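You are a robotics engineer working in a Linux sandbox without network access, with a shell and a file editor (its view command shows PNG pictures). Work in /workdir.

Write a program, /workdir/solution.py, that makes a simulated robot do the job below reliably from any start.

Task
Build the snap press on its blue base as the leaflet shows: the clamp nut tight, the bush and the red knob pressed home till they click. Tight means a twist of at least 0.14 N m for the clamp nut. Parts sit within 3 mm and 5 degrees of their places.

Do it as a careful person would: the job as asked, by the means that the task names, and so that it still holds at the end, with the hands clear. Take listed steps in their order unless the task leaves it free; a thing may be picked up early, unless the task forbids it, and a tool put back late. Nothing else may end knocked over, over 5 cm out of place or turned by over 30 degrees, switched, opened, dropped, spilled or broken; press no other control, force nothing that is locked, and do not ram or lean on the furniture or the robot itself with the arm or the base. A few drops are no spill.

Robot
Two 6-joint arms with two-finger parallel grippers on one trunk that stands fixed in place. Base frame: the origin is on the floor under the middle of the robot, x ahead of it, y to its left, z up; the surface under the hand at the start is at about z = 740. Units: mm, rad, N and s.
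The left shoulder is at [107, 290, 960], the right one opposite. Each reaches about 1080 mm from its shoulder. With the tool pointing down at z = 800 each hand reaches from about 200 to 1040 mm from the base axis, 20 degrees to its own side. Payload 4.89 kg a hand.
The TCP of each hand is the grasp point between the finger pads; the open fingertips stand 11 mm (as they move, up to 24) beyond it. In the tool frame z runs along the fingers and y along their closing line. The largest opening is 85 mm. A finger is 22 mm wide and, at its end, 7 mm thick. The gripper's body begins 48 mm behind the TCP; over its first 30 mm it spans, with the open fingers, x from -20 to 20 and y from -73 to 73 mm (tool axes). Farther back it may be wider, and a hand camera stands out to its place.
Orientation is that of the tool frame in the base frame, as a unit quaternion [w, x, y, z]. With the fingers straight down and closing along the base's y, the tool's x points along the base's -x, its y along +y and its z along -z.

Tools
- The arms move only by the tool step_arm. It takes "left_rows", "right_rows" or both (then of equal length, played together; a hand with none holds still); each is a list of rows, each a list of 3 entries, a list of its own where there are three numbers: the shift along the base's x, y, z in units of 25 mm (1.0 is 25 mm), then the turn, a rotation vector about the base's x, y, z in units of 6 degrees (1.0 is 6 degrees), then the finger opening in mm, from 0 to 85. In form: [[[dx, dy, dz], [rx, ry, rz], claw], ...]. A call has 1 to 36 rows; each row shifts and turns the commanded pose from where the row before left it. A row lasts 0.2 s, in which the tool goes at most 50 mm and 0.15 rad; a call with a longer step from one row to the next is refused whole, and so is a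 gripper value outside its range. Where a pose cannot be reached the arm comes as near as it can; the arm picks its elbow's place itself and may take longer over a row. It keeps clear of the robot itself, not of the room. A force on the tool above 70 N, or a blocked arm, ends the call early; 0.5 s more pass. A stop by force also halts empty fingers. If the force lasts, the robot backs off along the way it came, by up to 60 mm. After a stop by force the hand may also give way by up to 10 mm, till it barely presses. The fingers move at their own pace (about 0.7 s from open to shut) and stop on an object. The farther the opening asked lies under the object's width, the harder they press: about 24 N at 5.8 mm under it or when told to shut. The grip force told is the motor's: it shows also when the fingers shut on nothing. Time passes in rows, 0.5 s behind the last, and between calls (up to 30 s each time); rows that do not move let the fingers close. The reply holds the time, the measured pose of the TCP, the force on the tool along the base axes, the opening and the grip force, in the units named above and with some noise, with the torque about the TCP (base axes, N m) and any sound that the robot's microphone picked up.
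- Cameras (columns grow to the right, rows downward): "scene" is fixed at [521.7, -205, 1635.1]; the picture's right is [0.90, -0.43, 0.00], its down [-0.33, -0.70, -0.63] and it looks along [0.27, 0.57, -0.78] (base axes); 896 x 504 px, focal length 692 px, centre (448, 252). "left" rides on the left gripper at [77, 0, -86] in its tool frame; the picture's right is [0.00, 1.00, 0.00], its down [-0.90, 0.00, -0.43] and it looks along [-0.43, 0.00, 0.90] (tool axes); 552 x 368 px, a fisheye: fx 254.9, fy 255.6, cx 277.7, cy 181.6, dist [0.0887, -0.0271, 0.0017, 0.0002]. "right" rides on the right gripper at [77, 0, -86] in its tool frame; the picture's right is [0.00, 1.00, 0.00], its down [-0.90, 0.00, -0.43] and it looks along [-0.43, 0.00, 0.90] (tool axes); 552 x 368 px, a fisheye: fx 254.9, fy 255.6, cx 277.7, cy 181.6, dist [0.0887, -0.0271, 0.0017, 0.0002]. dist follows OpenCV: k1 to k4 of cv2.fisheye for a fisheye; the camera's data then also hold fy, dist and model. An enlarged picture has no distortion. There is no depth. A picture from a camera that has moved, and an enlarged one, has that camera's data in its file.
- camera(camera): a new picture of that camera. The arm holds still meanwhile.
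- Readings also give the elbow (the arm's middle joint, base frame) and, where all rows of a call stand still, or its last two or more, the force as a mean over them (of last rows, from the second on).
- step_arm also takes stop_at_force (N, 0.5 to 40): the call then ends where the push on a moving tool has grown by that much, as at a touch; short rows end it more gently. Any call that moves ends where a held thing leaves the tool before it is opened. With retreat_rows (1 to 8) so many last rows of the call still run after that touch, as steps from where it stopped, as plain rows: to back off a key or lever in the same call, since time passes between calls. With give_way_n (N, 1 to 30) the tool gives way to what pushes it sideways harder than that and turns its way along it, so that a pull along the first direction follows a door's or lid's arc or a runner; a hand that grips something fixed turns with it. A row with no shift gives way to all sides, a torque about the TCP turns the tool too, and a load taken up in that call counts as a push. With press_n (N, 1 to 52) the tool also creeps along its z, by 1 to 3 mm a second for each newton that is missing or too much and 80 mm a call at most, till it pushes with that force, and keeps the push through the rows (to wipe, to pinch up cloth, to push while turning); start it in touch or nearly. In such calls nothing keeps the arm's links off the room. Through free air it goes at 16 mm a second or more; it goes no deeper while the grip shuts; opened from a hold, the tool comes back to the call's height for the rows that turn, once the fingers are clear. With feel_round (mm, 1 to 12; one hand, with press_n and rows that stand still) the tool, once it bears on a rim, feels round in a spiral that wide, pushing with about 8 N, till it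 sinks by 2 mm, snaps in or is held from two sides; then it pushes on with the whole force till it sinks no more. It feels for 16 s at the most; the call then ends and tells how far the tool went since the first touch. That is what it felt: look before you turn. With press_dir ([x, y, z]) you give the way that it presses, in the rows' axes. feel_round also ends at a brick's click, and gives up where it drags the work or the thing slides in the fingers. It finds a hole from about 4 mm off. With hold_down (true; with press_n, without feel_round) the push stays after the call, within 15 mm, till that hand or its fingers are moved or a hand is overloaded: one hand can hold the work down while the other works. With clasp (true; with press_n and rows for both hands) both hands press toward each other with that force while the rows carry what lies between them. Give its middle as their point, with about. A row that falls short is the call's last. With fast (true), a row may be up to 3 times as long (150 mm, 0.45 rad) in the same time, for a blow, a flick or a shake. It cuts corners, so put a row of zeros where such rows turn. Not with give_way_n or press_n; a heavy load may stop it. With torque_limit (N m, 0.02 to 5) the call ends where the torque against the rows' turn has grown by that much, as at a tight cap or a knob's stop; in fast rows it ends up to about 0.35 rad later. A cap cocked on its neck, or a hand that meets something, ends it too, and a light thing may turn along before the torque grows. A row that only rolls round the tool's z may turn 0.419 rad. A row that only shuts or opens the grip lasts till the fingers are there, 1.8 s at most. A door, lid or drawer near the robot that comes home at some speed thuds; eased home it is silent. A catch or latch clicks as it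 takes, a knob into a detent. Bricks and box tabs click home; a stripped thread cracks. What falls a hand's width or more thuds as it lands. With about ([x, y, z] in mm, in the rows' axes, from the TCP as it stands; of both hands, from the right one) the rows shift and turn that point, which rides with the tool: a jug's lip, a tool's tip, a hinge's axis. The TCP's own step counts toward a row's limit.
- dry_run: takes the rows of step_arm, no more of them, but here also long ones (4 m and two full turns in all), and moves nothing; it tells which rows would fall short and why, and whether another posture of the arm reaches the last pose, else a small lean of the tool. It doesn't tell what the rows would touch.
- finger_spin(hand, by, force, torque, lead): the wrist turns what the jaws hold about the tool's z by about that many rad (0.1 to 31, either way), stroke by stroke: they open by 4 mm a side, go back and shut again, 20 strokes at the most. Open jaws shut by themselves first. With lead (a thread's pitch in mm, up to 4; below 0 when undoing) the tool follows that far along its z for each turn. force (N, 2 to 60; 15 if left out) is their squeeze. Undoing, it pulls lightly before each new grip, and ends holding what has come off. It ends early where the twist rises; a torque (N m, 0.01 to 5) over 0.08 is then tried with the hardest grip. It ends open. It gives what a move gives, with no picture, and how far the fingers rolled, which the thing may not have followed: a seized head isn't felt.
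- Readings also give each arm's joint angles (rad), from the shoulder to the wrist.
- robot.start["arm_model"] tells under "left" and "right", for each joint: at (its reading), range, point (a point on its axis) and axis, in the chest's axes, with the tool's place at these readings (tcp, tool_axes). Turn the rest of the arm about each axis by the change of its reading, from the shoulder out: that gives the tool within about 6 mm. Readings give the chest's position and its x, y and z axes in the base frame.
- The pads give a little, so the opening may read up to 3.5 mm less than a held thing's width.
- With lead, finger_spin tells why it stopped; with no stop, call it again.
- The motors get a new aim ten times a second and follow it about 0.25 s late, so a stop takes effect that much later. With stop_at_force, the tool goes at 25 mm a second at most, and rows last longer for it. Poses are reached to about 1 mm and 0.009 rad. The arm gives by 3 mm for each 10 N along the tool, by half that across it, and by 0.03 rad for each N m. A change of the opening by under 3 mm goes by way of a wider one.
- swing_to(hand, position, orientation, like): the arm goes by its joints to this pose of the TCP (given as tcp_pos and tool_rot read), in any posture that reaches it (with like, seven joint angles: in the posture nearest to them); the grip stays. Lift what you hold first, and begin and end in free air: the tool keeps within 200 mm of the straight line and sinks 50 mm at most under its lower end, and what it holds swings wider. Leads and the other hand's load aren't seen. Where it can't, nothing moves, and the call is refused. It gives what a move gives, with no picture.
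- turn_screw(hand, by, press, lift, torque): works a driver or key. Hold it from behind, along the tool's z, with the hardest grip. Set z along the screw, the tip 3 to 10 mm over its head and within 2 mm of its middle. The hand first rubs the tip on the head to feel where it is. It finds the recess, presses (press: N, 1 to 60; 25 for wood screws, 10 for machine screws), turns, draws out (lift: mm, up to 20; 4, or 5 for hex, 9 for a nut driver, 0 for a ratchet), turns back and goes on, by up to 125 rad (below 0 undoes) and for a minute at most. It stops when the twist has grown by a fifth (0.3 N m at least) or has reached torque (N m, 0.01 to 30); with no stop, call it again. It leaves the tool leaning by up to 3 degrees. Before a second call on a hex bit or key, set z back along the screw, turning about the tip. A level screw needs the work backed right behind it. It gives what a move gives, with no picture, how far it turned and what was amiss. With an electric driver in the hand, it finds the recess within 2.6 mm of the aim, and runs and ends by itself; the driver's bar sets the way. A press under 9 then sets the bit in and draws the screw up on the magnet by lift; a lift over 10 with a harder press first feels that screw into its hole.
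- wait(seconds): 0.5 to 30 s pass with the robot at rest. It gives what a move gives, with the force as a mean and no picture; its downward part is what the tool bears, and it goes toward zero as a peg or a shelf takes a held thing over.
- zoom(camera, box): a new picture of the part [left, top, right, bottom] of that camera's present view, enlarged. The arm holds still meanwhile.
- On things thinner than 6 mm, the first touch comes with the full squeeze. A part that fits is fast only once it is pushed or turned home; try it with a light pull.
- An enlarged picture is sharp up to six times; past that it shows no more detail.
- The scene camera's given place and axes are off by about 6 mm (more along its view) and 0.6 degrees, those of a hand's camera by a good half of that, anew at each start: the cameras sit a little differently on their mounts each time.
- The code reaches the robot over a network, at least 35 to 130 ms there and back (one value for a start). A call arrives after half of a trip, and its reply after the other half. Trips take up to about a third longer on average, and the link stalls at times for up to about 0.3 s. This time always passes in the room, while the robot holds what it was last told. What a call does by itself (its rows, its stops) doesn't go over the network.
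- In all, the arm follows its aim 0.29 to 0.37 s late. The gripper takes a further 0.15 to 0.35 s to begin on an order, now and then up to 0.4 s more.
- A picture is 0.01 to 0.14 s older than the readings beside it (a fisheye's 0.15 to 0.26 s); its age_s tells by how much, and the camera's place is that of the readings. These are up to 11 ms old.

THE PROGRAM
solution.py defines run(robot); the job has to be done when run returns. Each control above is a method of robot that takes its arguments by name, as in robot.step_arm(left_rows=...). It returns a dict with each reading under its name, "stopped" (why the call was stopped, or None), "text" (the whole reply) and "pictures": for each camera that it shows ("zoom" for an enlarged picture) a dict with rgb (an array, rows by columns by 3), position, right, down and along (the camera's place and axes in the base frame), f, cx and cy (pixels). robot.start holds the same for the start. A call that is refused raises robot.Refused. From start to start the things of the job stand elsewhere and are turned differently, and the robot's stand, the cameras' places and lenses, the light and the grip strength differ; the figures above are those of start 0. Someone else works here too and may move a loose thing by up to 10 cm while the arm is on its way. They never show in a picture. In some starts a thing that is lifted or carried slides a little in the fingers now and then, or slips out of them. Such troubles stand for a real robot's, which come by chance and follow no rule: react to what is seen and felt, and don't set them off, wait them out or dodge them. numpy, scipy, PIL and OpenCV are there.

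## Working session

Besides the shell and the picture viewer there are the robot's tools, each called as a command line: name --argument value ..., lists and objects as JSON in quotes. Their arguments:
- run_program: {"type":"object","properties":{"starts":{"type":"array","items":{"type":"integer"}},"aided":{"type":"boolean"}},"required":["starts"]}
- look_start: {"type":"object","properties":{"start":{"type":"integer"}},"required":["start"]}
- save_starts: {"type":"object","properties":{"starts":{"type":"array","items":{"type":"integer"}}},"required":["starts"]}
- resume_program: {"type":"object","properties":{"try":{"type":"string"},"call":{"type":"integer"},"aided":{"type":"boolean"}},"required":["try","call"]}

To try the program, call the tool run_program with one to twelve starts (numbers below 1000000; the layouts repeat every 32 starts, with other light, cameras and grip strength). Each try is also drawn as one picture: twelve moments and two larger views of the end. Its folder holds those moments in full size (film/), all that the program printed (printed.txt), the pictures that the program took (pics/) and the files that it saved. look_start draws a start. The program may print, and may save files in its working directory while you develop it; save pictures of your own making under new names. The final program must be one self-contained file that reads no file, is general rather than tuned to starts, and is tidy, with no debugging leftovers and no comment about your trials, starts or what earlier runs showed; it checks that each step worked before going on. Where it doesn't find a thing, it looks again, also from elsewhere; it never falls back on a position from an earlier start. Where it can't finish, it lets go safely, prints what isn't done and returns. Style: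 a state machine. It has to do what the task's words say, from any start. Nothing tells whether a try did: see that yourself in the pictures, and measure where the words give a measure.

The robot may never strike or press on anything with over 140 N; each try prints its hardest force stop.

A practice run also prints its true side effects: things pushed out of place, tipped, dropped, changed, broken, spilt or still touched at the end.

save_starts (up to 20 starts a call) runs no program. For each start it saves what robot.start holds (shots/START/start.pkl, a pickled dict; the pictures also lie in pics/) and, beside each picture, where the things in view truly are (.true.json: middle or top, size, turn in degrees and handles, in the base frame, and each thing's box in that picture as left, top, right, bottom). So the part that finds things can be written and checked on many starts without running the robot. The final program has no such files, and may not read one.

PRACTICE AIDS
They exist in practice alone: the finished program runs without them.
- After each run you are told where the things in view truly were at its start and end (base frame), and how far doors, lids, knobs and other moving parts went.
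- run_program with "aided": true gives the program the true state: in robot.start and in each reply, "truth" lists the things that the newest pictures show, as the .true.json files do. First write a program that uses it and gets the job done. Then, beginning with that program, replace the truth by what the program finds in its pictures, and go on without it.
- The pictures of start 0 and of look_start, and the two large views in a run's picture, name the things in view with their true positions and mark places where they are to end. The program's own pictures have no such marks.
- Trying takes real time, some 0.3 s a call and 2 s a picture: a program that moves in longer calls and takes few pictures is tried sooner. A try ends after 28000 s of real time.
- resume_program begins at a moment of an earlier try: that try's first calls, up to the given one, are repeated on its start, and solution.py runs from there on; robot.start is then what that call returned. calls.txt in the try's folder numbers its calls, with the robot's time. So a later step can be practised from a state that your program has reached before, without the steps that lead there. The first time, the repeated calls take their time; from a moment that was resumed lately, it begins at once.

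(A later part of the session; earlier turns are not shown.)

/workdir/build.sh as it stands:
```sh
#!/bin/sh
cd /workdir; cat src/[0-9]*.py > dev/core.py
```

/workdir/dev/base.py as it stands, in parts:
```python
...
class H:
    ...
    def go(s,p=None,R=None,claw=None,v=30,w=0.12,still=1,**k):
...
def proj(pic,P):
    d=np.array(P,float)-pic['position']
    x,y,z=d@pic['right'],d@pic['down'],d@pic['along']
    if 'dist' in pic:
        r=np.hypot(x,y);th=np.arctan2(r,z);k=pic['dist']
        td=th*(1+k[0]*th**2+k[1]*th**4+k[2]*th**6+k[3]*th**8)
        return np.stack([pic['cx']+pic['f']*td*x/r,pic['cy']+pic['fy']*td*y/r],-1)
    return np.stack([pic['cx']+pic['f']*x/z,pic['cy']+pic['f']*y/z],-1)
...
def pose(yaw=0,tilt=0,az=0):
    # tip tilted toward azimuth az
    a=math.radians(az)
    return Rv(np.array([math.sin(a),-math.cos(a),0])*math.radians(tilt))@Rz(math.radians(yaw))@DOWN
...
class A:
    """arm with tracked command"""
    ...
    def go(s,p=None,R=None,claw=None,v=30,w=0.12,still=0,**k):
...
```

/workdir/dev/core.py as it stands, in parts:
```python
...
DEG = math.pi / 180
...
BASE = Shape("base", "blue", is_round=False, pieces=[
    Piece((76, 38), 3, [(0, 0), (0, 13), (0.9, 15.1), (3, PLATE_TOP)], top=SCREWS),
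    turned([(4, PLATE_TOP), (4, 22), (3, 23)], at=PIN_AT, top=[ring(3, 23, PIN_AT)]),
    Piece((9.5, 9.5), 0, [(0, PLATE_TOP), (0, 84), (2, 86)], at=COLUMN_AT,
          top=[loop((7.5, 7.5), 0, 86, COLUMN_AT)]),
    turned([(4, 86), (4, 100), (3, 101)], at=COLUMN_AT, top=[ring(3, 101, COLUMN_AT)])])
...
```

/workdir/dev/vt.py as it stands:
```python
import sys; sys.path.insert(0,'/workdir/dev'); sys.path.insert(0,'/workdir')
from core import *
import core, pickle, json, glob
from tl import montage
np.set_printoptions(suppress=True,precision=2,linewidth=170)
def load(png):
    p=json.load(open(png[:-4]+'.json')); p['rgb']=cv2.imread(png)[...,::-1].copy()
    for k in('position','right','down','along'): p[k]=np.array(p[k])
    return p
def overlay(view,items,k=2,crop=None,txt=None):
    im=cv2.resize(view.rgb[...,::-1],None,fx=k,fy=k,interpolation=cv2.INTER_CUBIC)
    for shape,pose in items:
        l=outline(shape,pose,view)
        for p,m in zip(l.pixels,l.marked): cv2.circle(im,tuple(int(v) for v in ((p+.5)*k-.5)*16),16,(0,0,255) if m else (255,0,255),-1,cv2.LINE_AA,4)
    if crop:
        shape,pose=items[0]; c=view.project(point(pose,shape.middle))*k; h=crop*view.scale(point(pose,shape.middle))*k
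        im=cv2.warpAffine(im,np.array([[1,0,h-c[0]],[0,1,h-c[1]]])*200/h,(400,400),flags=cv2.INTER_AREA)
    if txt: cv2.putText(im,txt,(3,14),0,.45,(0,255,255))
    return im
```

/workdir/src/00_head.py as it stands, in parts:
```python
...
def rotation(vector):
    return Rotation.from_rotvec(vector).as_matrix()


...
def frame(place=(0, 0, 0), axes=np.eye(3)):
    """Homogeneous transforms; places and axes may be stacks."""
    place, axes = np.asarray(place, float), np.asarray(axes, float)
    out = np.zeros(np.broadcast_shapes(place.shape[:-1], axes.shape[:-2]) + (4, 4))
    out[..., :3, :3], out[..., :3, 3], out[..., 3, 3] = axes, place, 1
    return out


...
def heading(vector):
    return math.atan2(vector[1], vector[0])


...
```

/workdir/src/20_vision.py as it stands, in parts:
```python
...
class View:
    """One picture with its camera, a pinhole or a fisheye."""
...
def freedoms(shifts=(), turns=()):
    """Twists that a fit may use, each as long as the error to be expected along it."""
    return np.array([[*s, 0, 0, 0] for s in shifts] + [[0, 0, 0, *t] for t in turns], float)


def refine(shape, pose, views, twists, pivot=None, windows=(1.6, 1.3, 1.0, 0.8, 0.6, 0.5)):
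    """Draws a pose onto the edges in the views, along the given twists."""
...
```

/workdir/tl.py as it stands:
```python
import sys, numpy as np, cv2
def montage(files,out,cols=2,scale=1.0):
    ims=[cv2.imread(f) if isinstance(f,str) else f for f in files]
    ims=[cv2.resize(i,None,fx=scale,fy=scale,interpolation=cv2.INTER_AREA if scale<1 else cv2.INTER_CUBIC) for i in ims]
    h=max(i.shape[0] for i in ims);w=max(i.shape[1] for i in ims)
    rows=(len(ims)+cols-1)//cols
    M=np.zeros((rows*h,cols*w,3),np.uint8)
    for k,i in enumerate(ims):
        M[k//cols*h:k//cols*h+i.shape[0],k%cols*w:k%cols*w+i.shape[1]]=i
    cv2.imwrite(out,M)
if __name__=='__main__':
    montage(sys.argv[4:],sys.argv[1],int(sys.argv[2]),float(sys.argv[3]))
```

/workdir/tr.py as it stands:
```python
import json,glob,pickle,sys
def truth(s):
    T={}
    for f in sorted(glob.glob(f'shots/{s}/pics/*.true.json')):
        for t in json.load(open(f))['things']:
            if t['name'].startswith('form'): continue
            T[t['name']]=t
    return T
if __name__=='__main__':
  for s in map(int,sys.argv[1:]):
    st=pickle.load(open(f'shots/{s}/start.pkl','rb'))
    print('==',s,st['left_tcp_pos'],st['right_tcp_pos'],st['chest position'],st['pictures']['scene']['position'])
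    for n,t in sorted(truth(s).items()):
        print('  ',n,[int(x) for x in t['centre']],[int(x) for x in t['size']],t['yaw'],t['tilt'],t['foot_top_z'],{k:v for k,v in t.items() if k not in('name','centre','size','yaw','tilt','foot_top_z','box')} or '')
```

View /workdir/start0/pics/000_scene.png

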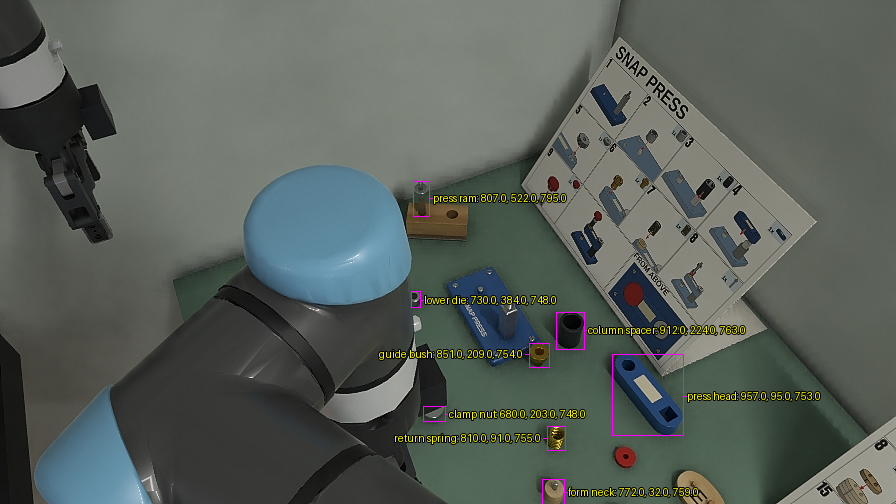

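```bash
cd /workdir && python3 tr.py 0 1 2 3 4 5 6 7 8 9 10 11 12 13 14 15 | grep -v -E "wood slice|neck|brass|collar" | cut -c1-110
```

```text
== 0 [394.9, 397.8, 1110.7] [560.4, 18.2, 1096.5] [0.0, -0.0, 960.0] [ 521.7 -205.  1635.1]
   clamp nut [680, 203, 748] [34, 34, 16] -131.0 0 [740.0, 756.0] 
   column spacer [912, 224, 763] [35, 35, 46] -171.0 0 [740.0, 786.0] 
   guide bush [851, 209, 754] [28, 28, 29] -54.0 0 [740.0, 769.0] 
   lower die [730, 384, 748] [20, 20, 16] -28.0 0 [740.0, 756.0] 
   palm knob [612, 199, 755] [44, 44, 29] 105.0 0 [740.0, 769.0] 
   press head [957, 95, 753] [123, 38, 26] -86.0 0 [740.0, 766.0] 
   press ram [807, 522, 795] [24, 24, 102] -119.0 0 [744.0, 846.0] 
   return spring [810, 91, 755] [22, 22, 30] -15.0 0 [740.0, 770.0] 
== 1 [326.7, 455.3, 1106.1] [471.2, 52.5, 1072.8] [0.1, 0.1, 960.0] [ 463.5 -418.  1332.7]
   clamp nut [610, 194, 748] [34, 34, 16] -128.0 0 [740.0, 756.0] 
   column spacer [523, 340, 763] [35, 35, 46] 39.0 0 [740.0, 786.0] 
   guide bush [780, 240, 754] [28, 28, 29] -132.0 180 [740.0, 769.0] 
   lower die [483, 404, 748] [20, 20, 16] 88.0 0 [740.0, 756.0] 
   palm knob [589, 417, 755] [44, 44, 29] -20.0 0 [740.0, 769.0] 
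   press head [512, 211, 753] [123, 38, 26] -66.0 0 [740.0, 766.0] 
   press ram [734, 492, 795] [24, 24, 102] -102.0 0 [744.0, 846.0] 
   return spring [674, 544, 755] [22, 22, 30] -174.0 0 [740.0, 770.0] 
== 2 [361.2, 428.5, 1122.1] [560.7, 1.7, 1021.9] [-0.1, -0.1, 960.0] [ 162.8 -332.4 1848.4]
   clamp nut [872, 364, 748] [34, 34, 16] 138.0 0 [740.0, 756.0] 
   column spacer [898, 176, 763] [35, 35, 46] -86.0 0 [740.0, 786.0] 
   guide bush [658, 540, 754] [28, 28, 29] -166.0 0 [740.0, 769.0] 
   lower die [624, 161, 748] [20, 20, 16] 122.0 0 [740.0, 756.0] 
   palm knob [886, 274, 755] [44, 44, 29] 38.0 0 [740.0, 769.0] 
   press head [597, 284, 753] [123, 38, 26] 86.0 0 [740.0, 766.0] 
   press ram [812, 507, 795] [24, 24, 102] -83.0 0 [744.0, 846.0] 
   return spring [676, 409, 755] [22, 22, 30] -165.0 0 [740.0, 770.0] 
== 3 [420.7, 433.6, 1097.9] [474.2, 7.0, 1130.7] [-0.1, -0.1, 960.0] [ 374.4  143.2 1711.3]
   clamp nut [522, 193, 748] [34, 34, 16] -9.0 0 [740.0, 756.0] 
   column spacer [576, 417, 763] [35, 35, 46] -43.0 0 [740.0, 786.0] 
   guide bush [626, 216, 754] [28, 28, 29] 64.0 0 [740.0, 769.0] 
   lower die [556, 281, 748] [20, 20, 16] 104.0 0 [740.0, 756.0] 
   palm knob [510, 491, 755] [44, 44, 29] 149.0 0 [740.0, 769.0] 
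   press head [755, 191, 753] [123, 38, 26] -106.0 0 [740.0, 766.0] 
   press ram [714, 517, 795] [24, 24, 102] -62.0 0 [744.0, 846.0] 
   return spring [618, 514, 755] [22, 22, 30] -25.0 0 [740.0, 770.0] 
== 4 [354.6, 434.0, 1053.4] [382.0, 68.2, 1105.1] [-0.1, -0.0, 959.8] [ 192.1 -671.7 1607.1]
   clamp nut [755, 192, 748] [34, 34, 16] -127.0 0 [740.0, 756.0] 
   column spacer [504, 227, 763] [35, 35, 46] 28.0 0 [740.0, 786.0] 
   guide bush [705, 427, 754] [28, 28, 29] -69.0 180 [740.0, 769.0] 
   lower die [630, 172, 748] [20, 20, 16] -143.0 0 [740.0, 756.0] 
   palm knob [495, 100, 755] [44, 44, 29] 36.0 0 [740.0, 769.0] 
   press head [394, 330, 753] [123, 38, 26] 105.0 0 [740.0, 766.0] 
   press ram [644, 492, 795] [24, 24, 102] -67.0 0 [744.0, 846.0] 
   ram block [667, 502, 757] [100, 60, 34] 23.0 0 [740.0, 774.0] 
   return spring [746, 360, 755] [22, 22, 30] -30.0 0 [740.0, 770.0] 
== 5 [361.1, 428.9, 1065.2] [474.2, -0.5, 1120.4] [0.1, -0.1, 960.0] [ 472.7 -182.3 1641.7]
   clamp nut [643, 226, 748] [34, 34, 16] -43.0 0 [740.0, 756.0] 
   column spacer [665, 288, 763] [35, 35, 46] 2.0 0 [740.0, 786.0] 
   guide bush [798, 276, 770] [28, 28, 29] 1.0 0 [756.0, 785.0] 
   lower die [639, 474, 748] [20, 20, 16] -163.0 0 [740.0, 756.0] 
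   palm knob [782, 512, 755] [44, 44, 29] -132.0 0 [740.0, 769.0] 
   press head [736, 412, 753] [123, 38, 26] 175.0 0 [740.0, 766.0] 
   press ram [865, 449, 795] [24, 24, 102] -82.0 0 [744.0, 846.0] 
   return spring [779, 168, 755] [22, 22, 30] 108.0 0 [740.0, 770.0] 
== 6 [426.7, 426.6, 1028.2] [560.3, -11.2, 1023.6] [0.1, 0.0, 959.9] [ 282.9 -116.3 1614.3]
   clamp nut [565, 332, 748] [34, 34, 16] -41.0 0 [740.0, 756.0] 
   column spacer [708, 158, 763] [35, 35, 46] 112.0 0 [740.0, 786.0] 
   guide bush [581, 220, 754] [28, 28, 29] -8.0 0 [740.0, 769.0] 
   lower die [648, 237, 748] [20, 20, 16] 148.0 0 [740.0, 756.0] 
   palm knob [745, 497, 755] [44, 44, 29] 142.0 0 [740.0, 769.0] 
   press head [756, 255, 753] [123, 38, 26] 31.0 0 [740.0, 766.0] 
   press ram [604, 529, 795] [24, 24, 102] -55.0 0 [744.0, 846.0] 
   ram block [624, 544, 757] [100, 60, 34] 35.0 0 [740.0, 774.0] 
   return spring [456, 300, 755] [22, 22, 30] -143.0 0 [740.0, 770.0] 
== 7 [422.4, 489.9, 1086.4] [560.7, 10.3, 1026.9] [-0.1, -0.1, 960.3] [ 544.1 -399.3 1351.9]
   clamp nut [671, 462, 748] [34, 34, 16] 157.0 0 [740.0, 756.0] 
   column spacer [643, 351, 763] [35, 35, 46] 104.0 0 [740.0, 786.0] 
   guide bush [720, 570, 754] [28, 28, 29] 170.0 0 [740.0, 769.0] 
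   lower die [624, 288, 748] [20, 20, 16] -52.0 0 [740.0, 756.0] 
   palm knob [859, 161, 755] [44, 44, 29] -87.0 0 [740.0, 769.0] 
   press head [742, 235, 753] [123, 38, 26] 152.0 0 [740.0, 766.0] 
   press ram [838, 531, 795] [24, 24, 102] -76.0 0 [744.0, 846.0] 
   return spring [696, 393, 755] [22, 22, 30] -49.0 0 [740.0, 770.0] 
== 8 [460.8, 575.9, 1099.5] [560.3, 17.0, 1087.6] [-0.3, 0.1, 959.9] [  76.8 -126.1 1563. ]
   clamp nut [687, 552, 748] [34, 34, 16] 61.0 0 [740.0, 756.0] 
   column spacer [557, 450, 763] [35, 35, 46] -69.0 0 [740.0, 786.0] 
   guide bush [719, 614, 754] [28, 28, 29] -43.0 0 [740.0, 769.0] 
   lower die [417, 505, 748] [20, 20, 16] 112.0 0 [740.0, 756.0] 
   palm knob [625, 243, 755] [44, 44, 29] -32.0 0 [740.0, 769.0] 
   press head [729, 382, 753] [123, 38, 26] -72.0 0 [740.0, 766.0] 
   press ram [567, 590, 795] [24, 24, 102] -79.0 0 [744.0, 846.0] 
   ram block [592, 595, 757] [100, 60, 34] 11.0 0 [740.0, 774.0] 
   return spring [524, 382, 755] [22, 22, 30] -75.0 0 [740.0, 770.0] 
== 9 [464.6, 403.8, 1111.7] [559.6, -35.7, 1079.1] [0.0, -0.1, 960.1] [ 430.   -64.7 1718.2]
   clamp nut [626, 322, 748] [34, 34, 16] -10.0 0 [740.0, 756.0] 
   column spacer [618, 162, 763] [35, 35, 46] 111.0 0 [740.0, 786.0] 
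   guide bush [730, 326, 770] [28, 28, 29] 8.0 0 [756.0, 785.0] 
   lower die [521, 191, 748] [20, 20, 16] 2.0 0 [740.0, 756.0] 
   palm knob [734, 99, 755] [44, 44, 29] 49.0 0 [740.0, 769.0] 
   press head [804, 207, 753] [123, 38, 26] 46.0 0 [740.0, 766.0] 
   press ram [772, 466, 795] [24, 24, 102] -81.0 0 [744.0, 846.0] 
   return spring [692, 427, 755] [22, 22, 30] 133.0 0 [740.0, 770.0] 
== 10 [354.9, 500.2, 1045.2] [474.4, 3.2, 1116.4] [0.1, 0.0, 960.0] [ 396.7  497.7 1703.1]
   clamp nut [816, 299, 748] [34, 34, 16] 136.0 0 [740.0, 756.0] 
   column spacer [612, 533, 763] [35, 35, 46] -177.0 0 [740.0, 786.0] 
   guide bush [638, 416, 754] [28, 28, 29] 152.0 0 [740.0, 769.0] 
   lower die [680, 527, 748] [20, 20, 16] 164.0 0 [740.0, 756.0] 
   palm knob [538, 351, 755] [44, 44, 29] -119.0 0 [740.0, 769.0] 
   press head [538, 249, 753] [123, 38, 26] -1.0 0 [740.0, 766.0] 
   press ram [747, 531, 795] [24, 24, 102] -100.0 0 [744.0, 846.0] 
   return spring [604, 195, 755] [22, 22, 30] 179.0 0 [740.0, 770.0] 
== 11 [444.4, 469.9, 1070.2] [559.3, 37.4, 1083.8] [-0.0, 0.1, 960.0] [ 475.   340.  1760.2]
   clamp nut [750, 141, 748] [34, 34, 16] 37.0 0 [740.0, 756.0] 
   column spacer [630, 263, 763] [35, 35, 46] -163.0 0 [740.0, 786.0] 
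   guide bush [843, 484, 754] [28, 28, 29] -12.0 0 [740.0, 769.0] 
   lower die [546, 501, 748] [20, 20, 16] -133.0 0 [740.0, 756.0] 
   palm knob [601, 442, 755] [44, 44, 29] -12.0 0 [740.0, 769.0] 
   press head [818, 235, 753] [123, 38, 26] 23.0 0 [740.0, 766.0] 
   press ram [679, 553, 795] [24, 24, 102] -115.0 0 [744.0, 846.0] 
   ram block [702, 543, 757] [100, 60, 34] -25.0 0 [740.0, 774.0] 
   return spring [602, 188, 755] [22, 22, 30] -6.0 0 [740.0, 770.0] 
== 12 [387.8, 404.8, 1054.0] [469.8, 64.7, 1130.2] [0.0, -0.1, 959.8] [ 404.7  417.1 1701.3]
   clamp nut [445, 341, 748] [34, 34, 16] -103.0 0 [740.0, 756.0] 
   column spacer [756, 112, 763] [35, 35, 46] -113.0 0 [740.0, 786.0] 
   guide bush [628, 287, 770] [28, 28, 29] -24.0 0 [756.0, 785.0] 
   lower die [766, 515, 748] [20, 20, 16] -1.0 0 [740.0, 756.0] 
   palm knob [637, 157, 755] [44, 44, 29] -12.0 0 [740.0, 769.0] 
   press head [737, 289, 753] [123, 38, 26] -75.0 0 [740.0, 766.0] 
   press ram [633, 485, 795] [24, 24, 102] -119.0 0 [744.0, 846.0] 
   ram block [655, 473, 757] [100, 60, 34] -29.0 0 [740.0, 774.0] 
   return spring [466, 150, 755] [22, 22, 30] 99.0 0 [740.0, 770.0] 
== 13 [500.0, 501.4, 1095.0] [558.0, 53.7, 1065.8] [-0.1, 0.1, 960.1] [ 445.9  199.7 1719.7]
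   clamp nut [885, 248, 748] [34, 34, 16] 18.0 0 [740.0, 756.0] 
   column spacer [694, 406, 763] [35, 35, 46] -71.0 0 [740.0, 786.0] 
   guide bush [811, 322, 770] [28, 28, 29] 27.0 0 [756.0, 785.0] 
   lower die [687, 263, 748] [20, 20, 16] -118.0 0 [740.0, 756.0] 
   palm knob [798, 169, 755] [44, 44, 29] -108.0 0 [740.0, 769.0] 
   press head [872, 360, 753] [123, 38, 26] -90.0 0 [740.0, 766.0] 
   press ram [758, 501, 795] [24, 24, 102] -88.0 0 [744.0, 846.0] 
   ram block [783, 502, 757] [100, 60, 34] 2.0 0 [740.0, 774.0] 
   return spring [570, 375, 755] [22, 22, 30] 141.0 0 [740.0, 770.0] 
== 14 [351.8, 436.7, 1053.3] [556.1, 69.4, 1029.7] [-0.0, -0.1, 959.9] [ 357.6 -647.7 1510.3]
   clamp nut [651, 135, 748] [34, 34, 16] 100.0 0 [740.0, 756.0] 
   column spacer [549, 231, 763] [35, 35, 46] 56.0 0 [740.0, 786.0] 
   guide bush [668, 211, 752] [28, 28, 29] -34.0 74 [730.0, 774.0] 
   lower die [594, 319, 748] [20, 20, 16] 118.0 0 [740.0, 756.0] 
   palm knob [454, 236, 755] [44, 44, 29] 129.0 0 [740.0, 769.0] 
   press head [769, 239, 753] [123, 38, 26] -86.0 0 [740.0, 766.0] 
   press ram [672, 520, 795] [24, 24, 102] -122.0 0 [744.0, 846.0] 
   return spring [731, 85, 755] [22, 22, 30] -75.0 0 [740.0, 770.0] 
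== 15 [430.8, 482.3, 1060.4] [560.7, 7.0, 1096.3] [-0.2, -0.0, 959.9] [ 351.9  263.9 1714.7]
   clamp nut [527, 153, 748] [34, 34, 16] -5.0 0 [740.0, 756.0] 
   column spacer [644, 218, 763] [35, 35, 46] -11.0 0 [740.0, 786.0] 
   guide bush [743, 315, 754] [28, 28, 29] -45.0 0 [740.0, 769.0] 
   lower die [629, 520, 748] [20, 20, 16] 118.0 0 [740.0, 756.0] 
   palm knob [743, 214, 755] [44, 44, 29] 113.0 0 [740.0, 769.0] 
   press head [811, 347, 753] [123, 38, 26] -87.0 0 [740.0, 766.0] 
   press ram [717, 492, 795] [24, 24, 102] -81.0 0 [744.0, 846.0] 
   return spring [482, 228, 755] [22, 22, 30] 111.0 0 [740.0, 770.0] 
```

```bash
cd /workdir && cat runs/012_start33/solution.py | tail -60; ls runs/012_start33/pics | head -100; cat dev/ba2.py
```

```text
        L.go(p,R)
def shift(L,d,n=1,still=0,**k):
    return L.step([[list(np.array(d,float)/n/25),[0,0,0],L.claw]]*n+[[[0,0,0],[0,0,0],L.claw]]*still,**k)
def grip(L,w):
    L.claw=w; return L.step([[[0,0,0],[0,0,0],w]])
def snap(robot,z=2.5,c=(276,255)):
    a=184/z
    return robot.zoom(camera='left',box=[c[0]-a,c[1]-a,c[0]+a,min(368,c[1]+a)])
_e=extra
def extra(r): return [l for l in _e(r) if 'joints allow' not in l]
class A:
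    """arm with tracked command"""
    def __init__(s,robot,hand='left'):
        s.r=robot; s.h=hand; s.last=robot.start; s.claw=85 if s.last[hand+'_gripper_force']<3 else 0; s.sync()
    p=H.p; R=H.R
    def sync(s): s.cp=s.p; s.cR=s.R
    def show(s,tag=''):
        r=s.last;h=s.h
        print(tag,'t',r['time_s'],'p',r[h+'_tcp_pos'],'rv',np.round(np.degrees(Rot.from_matrix(s.R@DOWN.T).as_rotvec()),1),'F',r[h+'_force'],'M',r[h+'_moment'],'gap',r[h+'_finger_gap'],r[h+'_gripper_force'],[l[:150].replace('the commanded pose','cmd').replace('the force on the tool changed by as much as was asked','FORCE') for l in extra(r)])
    def go(s,p=None,R=None,claw=None,v=30,w=0.12,still=0,**k):
        if claw is not None: s.claw=claw
        p=s.cp if p is None else np.array(p,float); R=s.cR if R is None else R
        d=p-s.cp; rv=Rot.from_matrix(R@s.cR.T).as_rotvec()
        n=max(1,math.ceil(np.linalg.norm(d)/v),math.ceil(np.linalg.norm(rv)/w))
        rows=[[list(d/n/25),list(np.degrees(rv)/n/6),s.claw]]*n+[[[0,0,0],[0,0,0],s.claw]]*still
        while rows:
            r=s.last=s.r.step_arm(**{s.h+'_rows':rows[:36]},**k); rows=rows[36:]
            if r['stopped']: break
        if r['stopped'] and 'lies on' in r['stopped']:
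            u=d/np.linalg.norm(d); s.cp=s.cp+u*((s.p-s.cp)@u)
        elif r['stopped'] or 'press_n' in k or 'out of reach' in r['text']: s.sync()
        else: s.cp=p; s.cR=R
        return r
    def by(s,d,**k): return s.go(s.cp+np.array(d,float),**k)
def trim(L,p,R,n=5,tol=0.45):
    p=np.array(p,float); L.go(p,R,still=1)
    for i in range(n):
        e=p-L.p
        if np.linalg.norm(e)<tol: break
        L.by(e*0.7)
    L.cp=p
def tcp_for(R,w,pt,along=8,side=0):
    # TCP such that pt lies 'along' mm back from the fingertips
    return np.array(pt,float)-R@np.array([side,0,tip(w)-along])
def run(robot):
    L=A(robot); Rr=A(robot,'right')
    log=[]
    Rr.go([400,-330,1120])
    B=np.array([677.3,307.2,765.])
    L.go([600,300,1000])
    views=[(y,0,0,d) for y in (-150,-90,-30,30,90,150) for d in (120,260)]+[(150,30,90,150),(90,30,90,150),(0,30,90,150),(-90,35,90,150),(0,30,0,150),(0,25,180,170),(0,0,0,150)]
    for yaw,tilt,az,d in views:
        R=pose(yaw,tilt,az)
        cam=B-R@np.array([-0.40,0,0.9165])*(d+90)
        p=cam-R@np.array([77,0,-86])
        if abs(yaw-90)<1 and tilt: pass
        L.go(p,R,still=3)
        r=robot.camera(camera='left')
        r=zoom_at(robot,'left',r['pictures']['left'],B+[0,0,15],(d+90)/85); log.append(('base',r,L.last))
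    pickle.dump(log,open('log.pkl','wb'))
000_left.json
000_left.png
000_right.json
000_right.png
000_scene.json
000_scene.png
006_left.json
006_left.png
007_zoom.json
007_zoom.png
009_left.json
009_left.png
010_zoom.json
010_zoom.png
013_left.json
013_left.png
014_zoom.json
014_zoom.png
016_left.json
016_left.png
017_zoom.json
017_zoom.png
020_left.json
020_left.png
021_zoom.json
021_zoom.png
023_left.json
023_left.png
024_zoom.json
024_zoom.png
027_left.json
027_left.png
028_zoom.json
028_zoom.png
030_left.json
030_left.png
031_zoom.json
031_zoom.png
034_left.json
034_left.png
035_zoom.json
035_zoom.png
037_left.json
037_left.png
038_zoom.json
038_zoom.png
041_left.json
041_left.png
042_zoom.json
042_zoom.png
044_left.json
044_left.png
045_zoom.json
045_zoom.png
048_left.json
048_left.png
049_zoom.json
049_zoom.png
051_left.json
051_left.png
052_zoom.json
052_zoom.png
055_left.json
055_left.png
056_zoom.json
056_zoom.png
058_left.json
058_left.png
059_zoom.json
059_zoom.png
062_left.json
062_left.png
063_zoom.json
063_zoom.png
065_left.json
065_left.png
066_zoom.json
066_zoom.png
069_left.json
069_left.png
070_zoom.json
070_zoom.png
import sys; sys.path.insert(0,'dev')
from base import *
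from scipy.optimize import least_squares
from scipy.ndimage import map_coordinates
np.set_printoptions(suppress=True,precision=3,linewidth=170)
log=pickle.load(open('runs/012_start33/log.pkl','rb'))
V=[(l,r['pictures']['zoom']) for t,r,l in log]
for r,p in V:
    R=q2R(r['left_tool_rot']); t=np.array(r['left_tcp_pos'])
    C=np.stack([p['right'],p['down'],p['along']],1)
    print(np.round(R.T@(p['position']-t),2),np.round(np.degrees(Rot.from_matrix(R.T@C).as_rotvec()),2),p['f'])
S=np.array([[677.3+a*29.5,307.2+b*67,756.3] for a,b in((-1,-1),(-1,1),(1,1),(1,-1))]+[[677.3,347.2,763]])
def fit(pic,c,rad):
    im=pic['rgb'].astype(float); b=cv2.GaussianBlur((im[...,2]-im[...,0]),(0,0),0.8)
    a=np.linspace(0,2*np.pi,48,endpoint=False); D=np.stack([np.cos(a),np.sin(a),0*a],1)
    def samp(P):
        uv=proj(pic,P); return map_coordinates(b,[uv[...,1],uv[...,0]],order=1,mode='nearest')
    g=np.arange(-7,7.1,.35); G=np.stack(np.meshgrid(g,g,[0.]),-1).reshape(-1,3)+c
    sc=np.median(samp(G[:,None]+D*5.)-samp(G[:,None]+D*3.),1); c=G[sc.argmax()]
    for it in range(3):
        rr=np.arange(2.8,5.4,.05); pr=samp(c+D[:,None]*rr[None,:,None]); gr=np.gradient(pr,axis=1)
        k=gr.argmax(1); pts=c[:2]+D[:,:2]*rr[k][:,None]
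        f=least_squares(lambda x:np.linalg.norm(pts-x[:2],axis=1)-x[2],[*c[:2],rad],loss='cauchy',f_scale=.1)
        c=np.array([*f.x[:2],c[2]])
    return c,f.x[2],np.median(abs(f.fun))
obs=[]
for i,(r,p) in enumerate(V):
    for j in range(4):
        c,rad,e=fit(p,S[j],4); d=p['position']-c
        if e<0.14 and 3.9<rad<4.35 and d[2]/np.linalg.norm(d)>0.75: obs.append((i,j,proj(p,c)))
print(len(obs))
def cor(i,x):
    r,p=V[i]
    C=np.stack([p['right'],p['down'],p['along']],1); C2=C@Rv(x[3:6]); pos=p['position']+C@x[:3]
    t=np.array(r['left_tcp_pos']); W=Rv([x[7],x[8],0]); pos=t+W@(pos-t); C2=W@C2
    return dict(p,position=pos,right=C2[:,0],down=C2[:,1],along=C2[:,2],f=p['f']*(1+x[6]))
def res(x,w):
    P=x[9:].reshape(4,3); cs=[cor(i,x) for i in range(len(V))]
    return np.concatenate([proj(cs[i],P[j])-uv for i,j,uv in obs]+[x[6:9]*w])
for w in ([1e6]*3,[1,1e6,1e6],[1e6,1,1],[1,1,1]):
    f=least_squares(res,np.r_[np.zeros(9),S[:4].ravel()],args=(np.array(w),),loss='soft_l1',f_scale=.5,x_scale=np.r_[[1]*3,[.003]*6,[1]*12])
    P=f.x[9:].reshape(4,3)
    print(f.x[:3],np.degrees(f.x[3:6]),'f',f.x[6].round(4),np.degrees(f.x[7:9]),P.mean(0),'rms',np.sqrt(np.mean(f.fun**2)).round(3),np.array([np.linalg.norm(P[k]-P[k-1]) for k in range(4)]))
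    if w[0]>1 and w[1]>1:
        E=f.fun[:-3].reshape(-1,2); pickle.dump([cor(i,f.x) for i in range(len(V))],open('/tmp/pv33.pkl','wb'))
        print([ (i,np.round(np.mean([e for e,o in zip(E,obs) if o[0]==i],0),1).tolist()) for i in sorted({o[0] for o in obs})])
```

```bash
cd /workdir && ./build.sh && ls /tmp/*.pkl; cat > dev/t2.py <<'E'
from vt import *
pv=pickle.load(open('/tmp/pv33.pkl','rb'))
V=[View(p) for p in pv]
T=frame([677.96,307.62,740],rotation(math.pi/2*Z))
T=refine(BASE,T,V,freedoms([5*X,5*Y,5*Z],[.1*Z]))
print(T[:3,3],heading(T[:3,0])/DEG)
out=[overlay(V[i],[(BASE,T)],2) for i in (12,14,16,0)]
montage(out,'/tmp/m.png',2,.85)
E
cd dev && python3 t2.py
```

```text
/tmp/cal1.pkl
/tmp/pv1.pkl
/tmp/pv33.pkl
[677.95 307.58 740.52] 89.89457634973404
```

View /tmp/m.png

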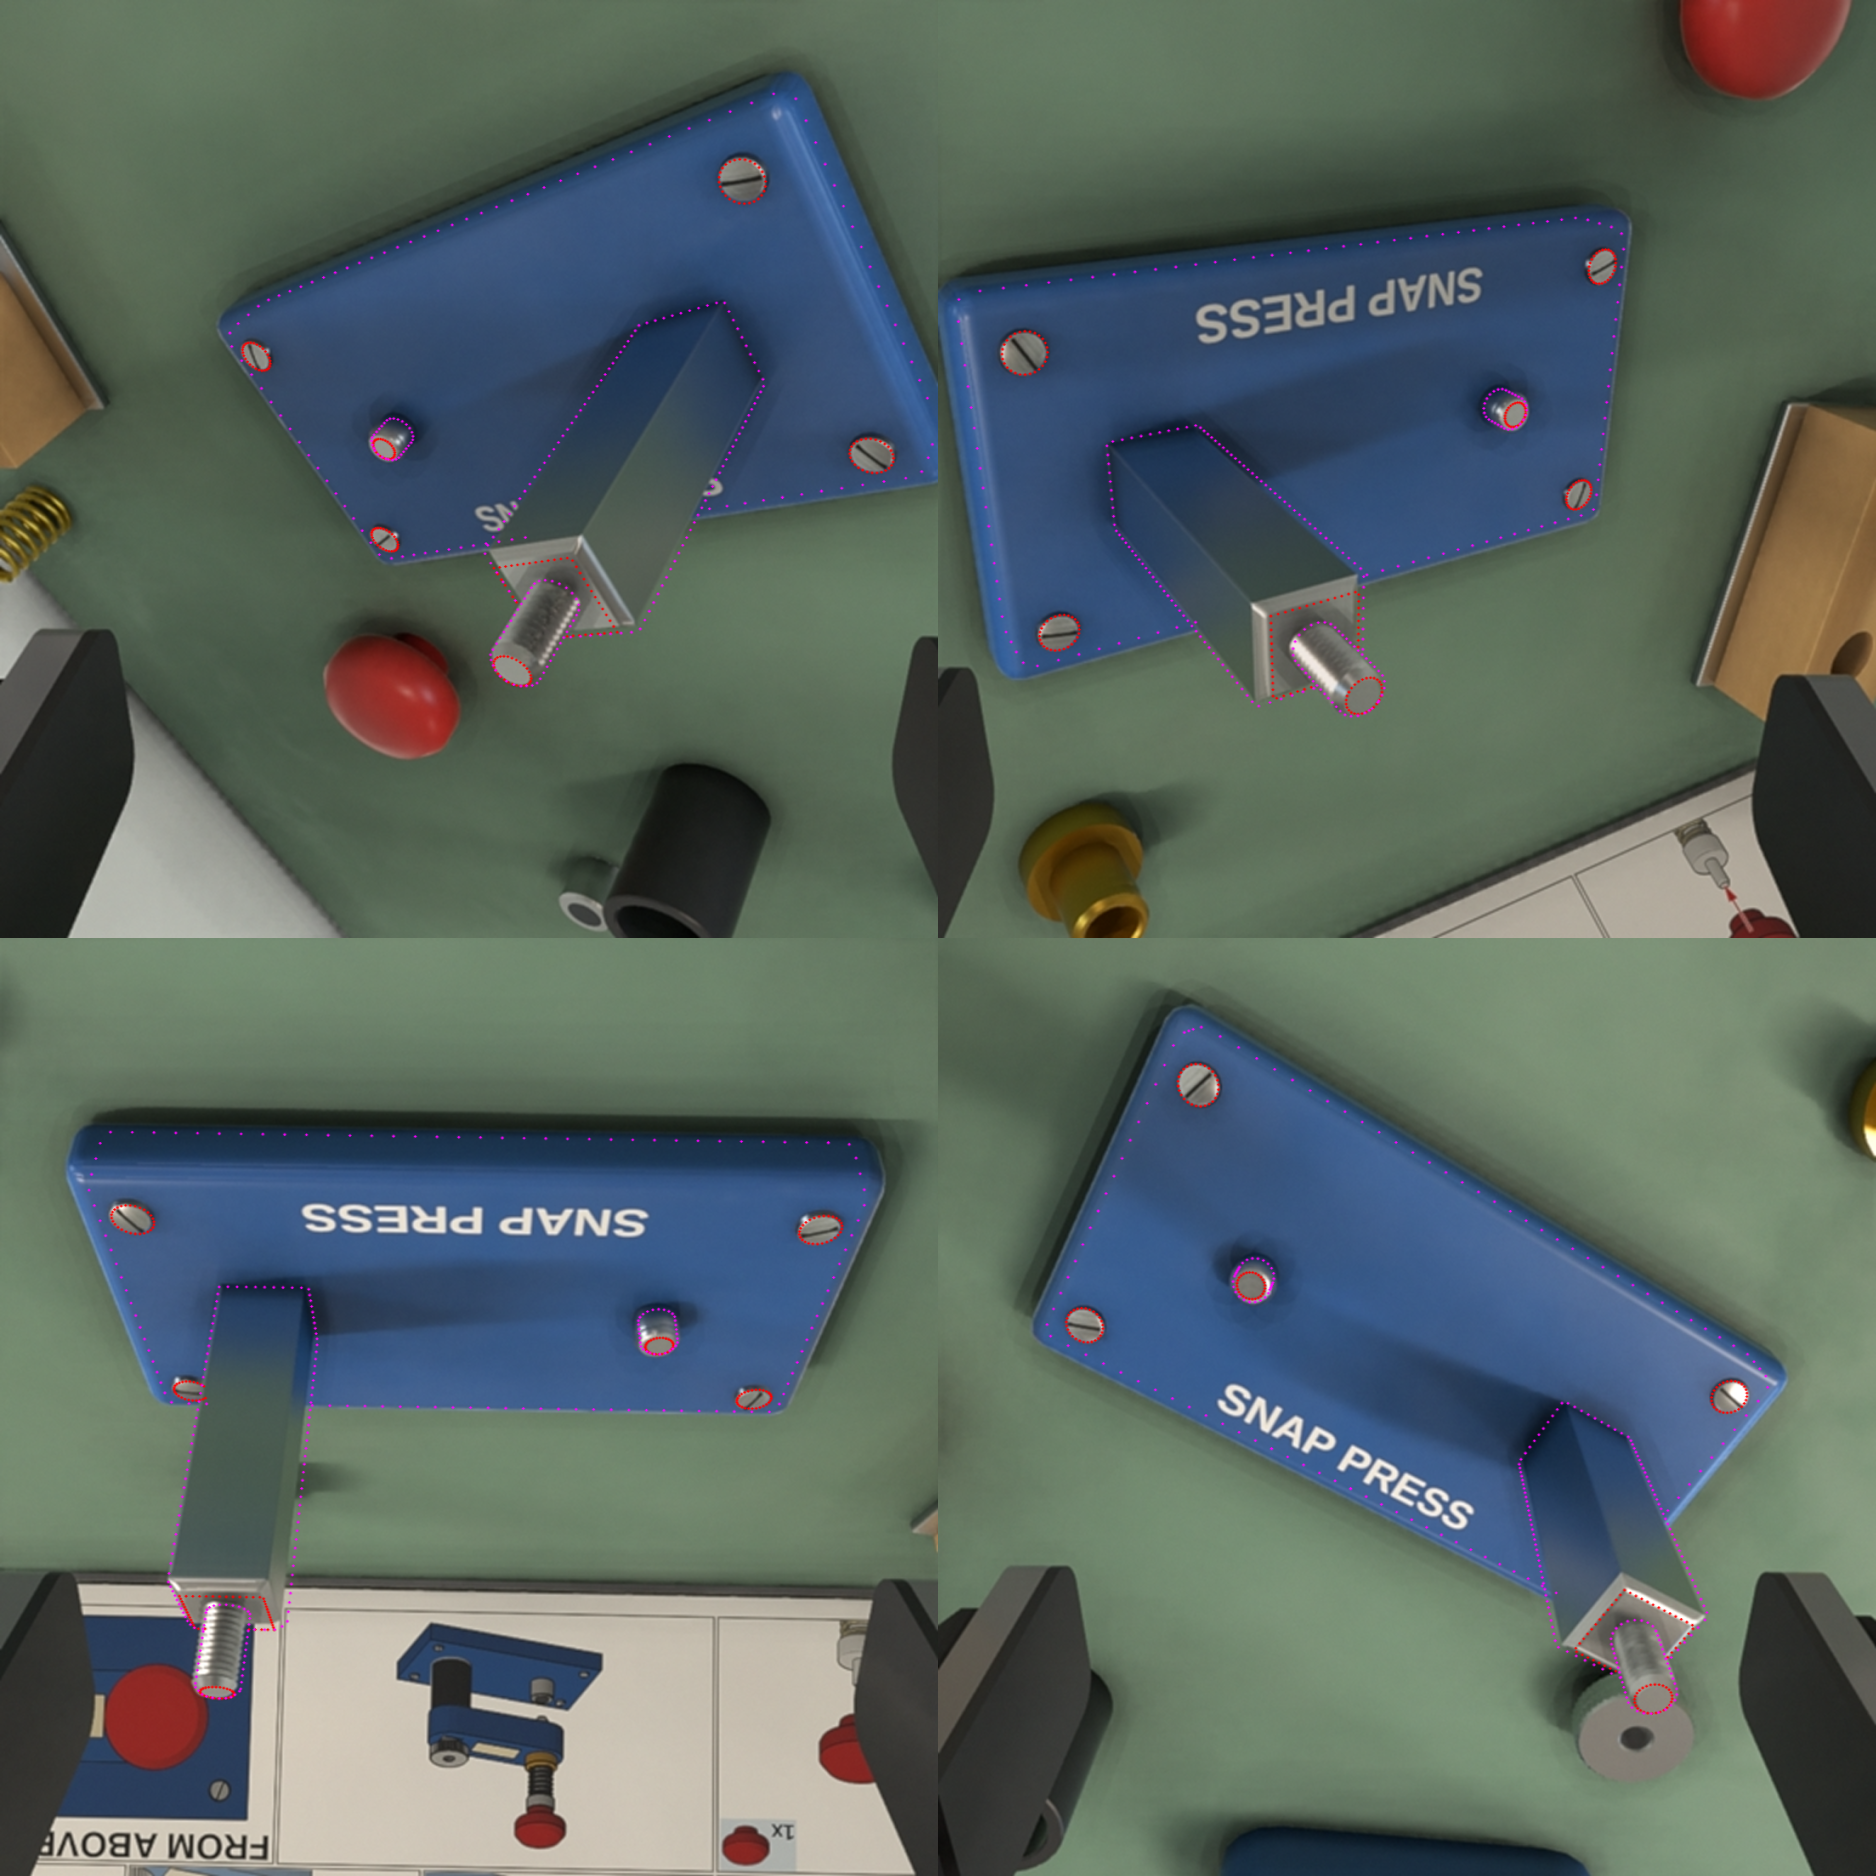

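```bash
cd /workdir && cat dev/base.py > solution.py && cat >> solution.py <<'E'
def run(robot):
    L=A(robot); Rr=A(robot,'right')
    log=[]
    Rr.go([400,-330,1120])
    P=dict(nut=(610,194,748),spacer=(523,340,763),bush=(780,240,754),die=(483,404,748),knob=(589,417,755),head=(512,211,753),ram=(734,492,795),spring=(674,544,755),block=(758,485,757))
    S=dict(nut=32,spacer=45,bush=32,die=25,knob=40,head=80,ram=70,spring=30,block=80)
    L.go([600,300,1000])
    views=[(470,200,880,0),(560,140,880,-60),(700,200,880,0),(760,330,900,0),(740,400,900,-60),(640,400,900,-90),(620,400,880,-150),(560,420,860,0),(450,380,860,30),(430,300,860,90),(560,300,860,150),(700,150,860,-150),(660,420,960,90)]
    for x,y,z,yaw in views:
        R=pose(yaw)
        L.go([x,y,max(z,L.cp[2])],R); L.go([x,y,z],R,still=3)
        r=robot.camera(camera='left'); pic=r['pictures']['left']; log.append(('fish',r,L.last))
        for n,c in P.items():
            d=np.linalg.norm(np.array(c)-pic['position']); uv=proj(pic,c)
            if d<400 and 30<uv[0]<520 and 25<uv[1]<340:
                a=max(30,255*S[n]/d)
                u=min(max(uv[0],a),552-a); v=min(max(uv[1],a),368-a)
                try: log.append((n,robot.zoom(camera='left',box=[u-a,v-a,u+a,v+a]),L.last))
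                except Exception as e: print(e)
    pickle.dump(log,open('log.pkl','wb'))
E
cat >> dev/ba2.py <<'E'
    if w[0]>1 and w[1]>1: np.save('/tmp/x33.npy',f.x[:6])
E
python3 dev/ba2.py | tail -5
```

```text
[-1.385  0.045 -3.628] [ 0.017  0.163 -0.447] f 0.0 [-0. -0.] [677.956 307.617 756.181] rms 0.386 [ 60.21  136.278  60.137 136.352]
[(0, [-0.7, -0.4]), (1, [-0.3, -0.1]), (2, [-0.3, -0.5]), (3, [0.1, 0.2]), (4, [0.3, -0.1]), (5, [0.1, 0.8]), (6, [0.1, 0.4]), (7, [-0.1, 0.5]), (8, [0.7, 0.3]), (9, [0.4, -0.5]), (10, [0.3, -0.1]), (11, [0.1, -0.5]), (12, [-0.0, 1.2]), (13, [-0.1, -0.3]), (14, [0.3, -0.3]), (15, [-0.2, 0.1]), (17, [-0.3, 0.0]), (18, [-0.3, -0.0])]
[-1.386  0.044 -3.615] [ 0.018  0.163 -0.44 ] f 0.0009 [-0. -0.] [677.956 307.617 756.18 ] rms 0.386 [ 60.155 136.153  60.081 136.225]
[-1.423  0.023 -3.496] [ 0.008  0.172 -0.48 ] f 0.0 [-0.057 -0.062] [678.144 307.44  756.211] rms 0.343 [ 60.168 136.177  60.1   136.246]
[-1.422  0.02  -3.44 ] [ 0.015  0.17  -0.456] f 0.003 [-0.057 -0.064] [678.147 307.44  756.205] rms 0.344 [ 59.986 135.765  59.918 135.83 ]
```

run_program --starts '[33]' --aided true

```text
start 33: the program ran to its end; ended at 72 s after 115 calls; force stops 0; side effects: none; picture: runs/013_start33/film.png
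truly, at the start (base frame, mm): lower die middle [483.0, 404.0, 748.0], turned 88.0 degrees; column spacer middle [523.0, 340.0, 763.0], turned 39.0 degrees; press head middle [512.0, 211.0, 753.0], turned -66.0 degrees; return spring middle [674.0, 544.0, 755.0], turned -174.0 degrees; press ram middle [734.0, 492.0, 795.0], turned -102.0 degrees; clamp nut middle [610.0, 194.0, 748.0], turned -128.0 degrees; guide bush middle [780.0, 240.0, 754.0], turned -132.0 degrees; palm knob middle [589.0, 417.0, 755.0], turned -20.0 degrees; form neck middle [622.0, 32.0, 759.0], turned -90.0 degrees; form slice middle [568.0, -53.0, 750.0], turned -97.0 degrees; form slice middle [672.0, -53.0, 750.0], turned -90.0 degrees; form slice middle [567.0, -173.0, 750.0], turned -91.0 degrees; neck disc middle [732.0, 32.0, 744.0], turned -90.0 degrees; form slice middle [678.0, -173.0, 750.0], turned -84.0 degrees; form slice middle [786.0, -53.0, 750.0], turned -83.0 degrees; column collar middle [557.0, -268.0, 745.0], turned -90.0 degrees
truly, at the end (base frame, mm): lower die middle [483.0, 404.0, 748.0], turned 88.0 degrees; column spacer middle [523.0, 340.0, 763.0], turned 39.0 degrees; press head middle [512.0, 211.0, 753.0], turned -66.0 degrees; return spring middle [674.0, 544.0, 755.0], turned -174.0 degrees; press ram middle [734.0, 492.0, 795.0], turned -102.0 degrees; clamp nut middle [610.0, 194.0, 748.0], turned -128.0 degrees; guide bush middle [780.0, 240.0, 754.0], turned -132.0 degrees; palm knob middle [589.0, 417.0, 755.0], turned -20.0 degrees; ram block middle [758.0, 487.0, 757.0], turned -12.0 degrees; snap press leaflet middle [943.0, 293.0, 873.0], turned -91.0 degrees; column collar middle [557.0, -268.0, 745.0], turned -90.0 degrees; form slice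 middle [567.0, -173.0, 750.0], turned -91.0 degrees; form neck middle [622.0, 32.0, 759.0], turned -90.0 degrees; neck disc middle [732.0, 32.0, 744.0], turned -90.0 degrees
```

```bash
cd /workdir/dev && cat > t3.py <<'E'
from vt import *
log=pickle.load(open('/workdir/runs/013_start33/log.pkl','rb'))
x=np.load('/tmp/x33.npy')
D={}
for n,r,l in log:
    p=r['pictures']['left' if n=='fish' else 'zoom']
    v=View(p); v.pose=v.told@frame(x[:3],rotation(x[3:]))
    D.setdefault(n,[]).append(v)
pickle.dump(D,open('/tmp/D33.pkl','wb'))
print({k:len(v) for k,v in D.items()})
for names,f in ((('nut','die','knob'),'m'),(('bush','spring','ram'),'m2')):
    out=[]
    for n in names: out+=[v.rgb[...,::-1] for v in D[n]][:10]+[np.zeros((552,552,3),np.uint8)]*max(0,10-len(D[n]))
    montage(out,f'/tmp/{f}.png',5,.55)
E
python3 t3.py
```

```text
{'fish': 13, 'nut': 11, 'spacer': 10, 'die': 10, 'knob': 11, 'head': 10, 'bush': 7, 'block': 6, 'ram': 5, 'spring': 4}
```

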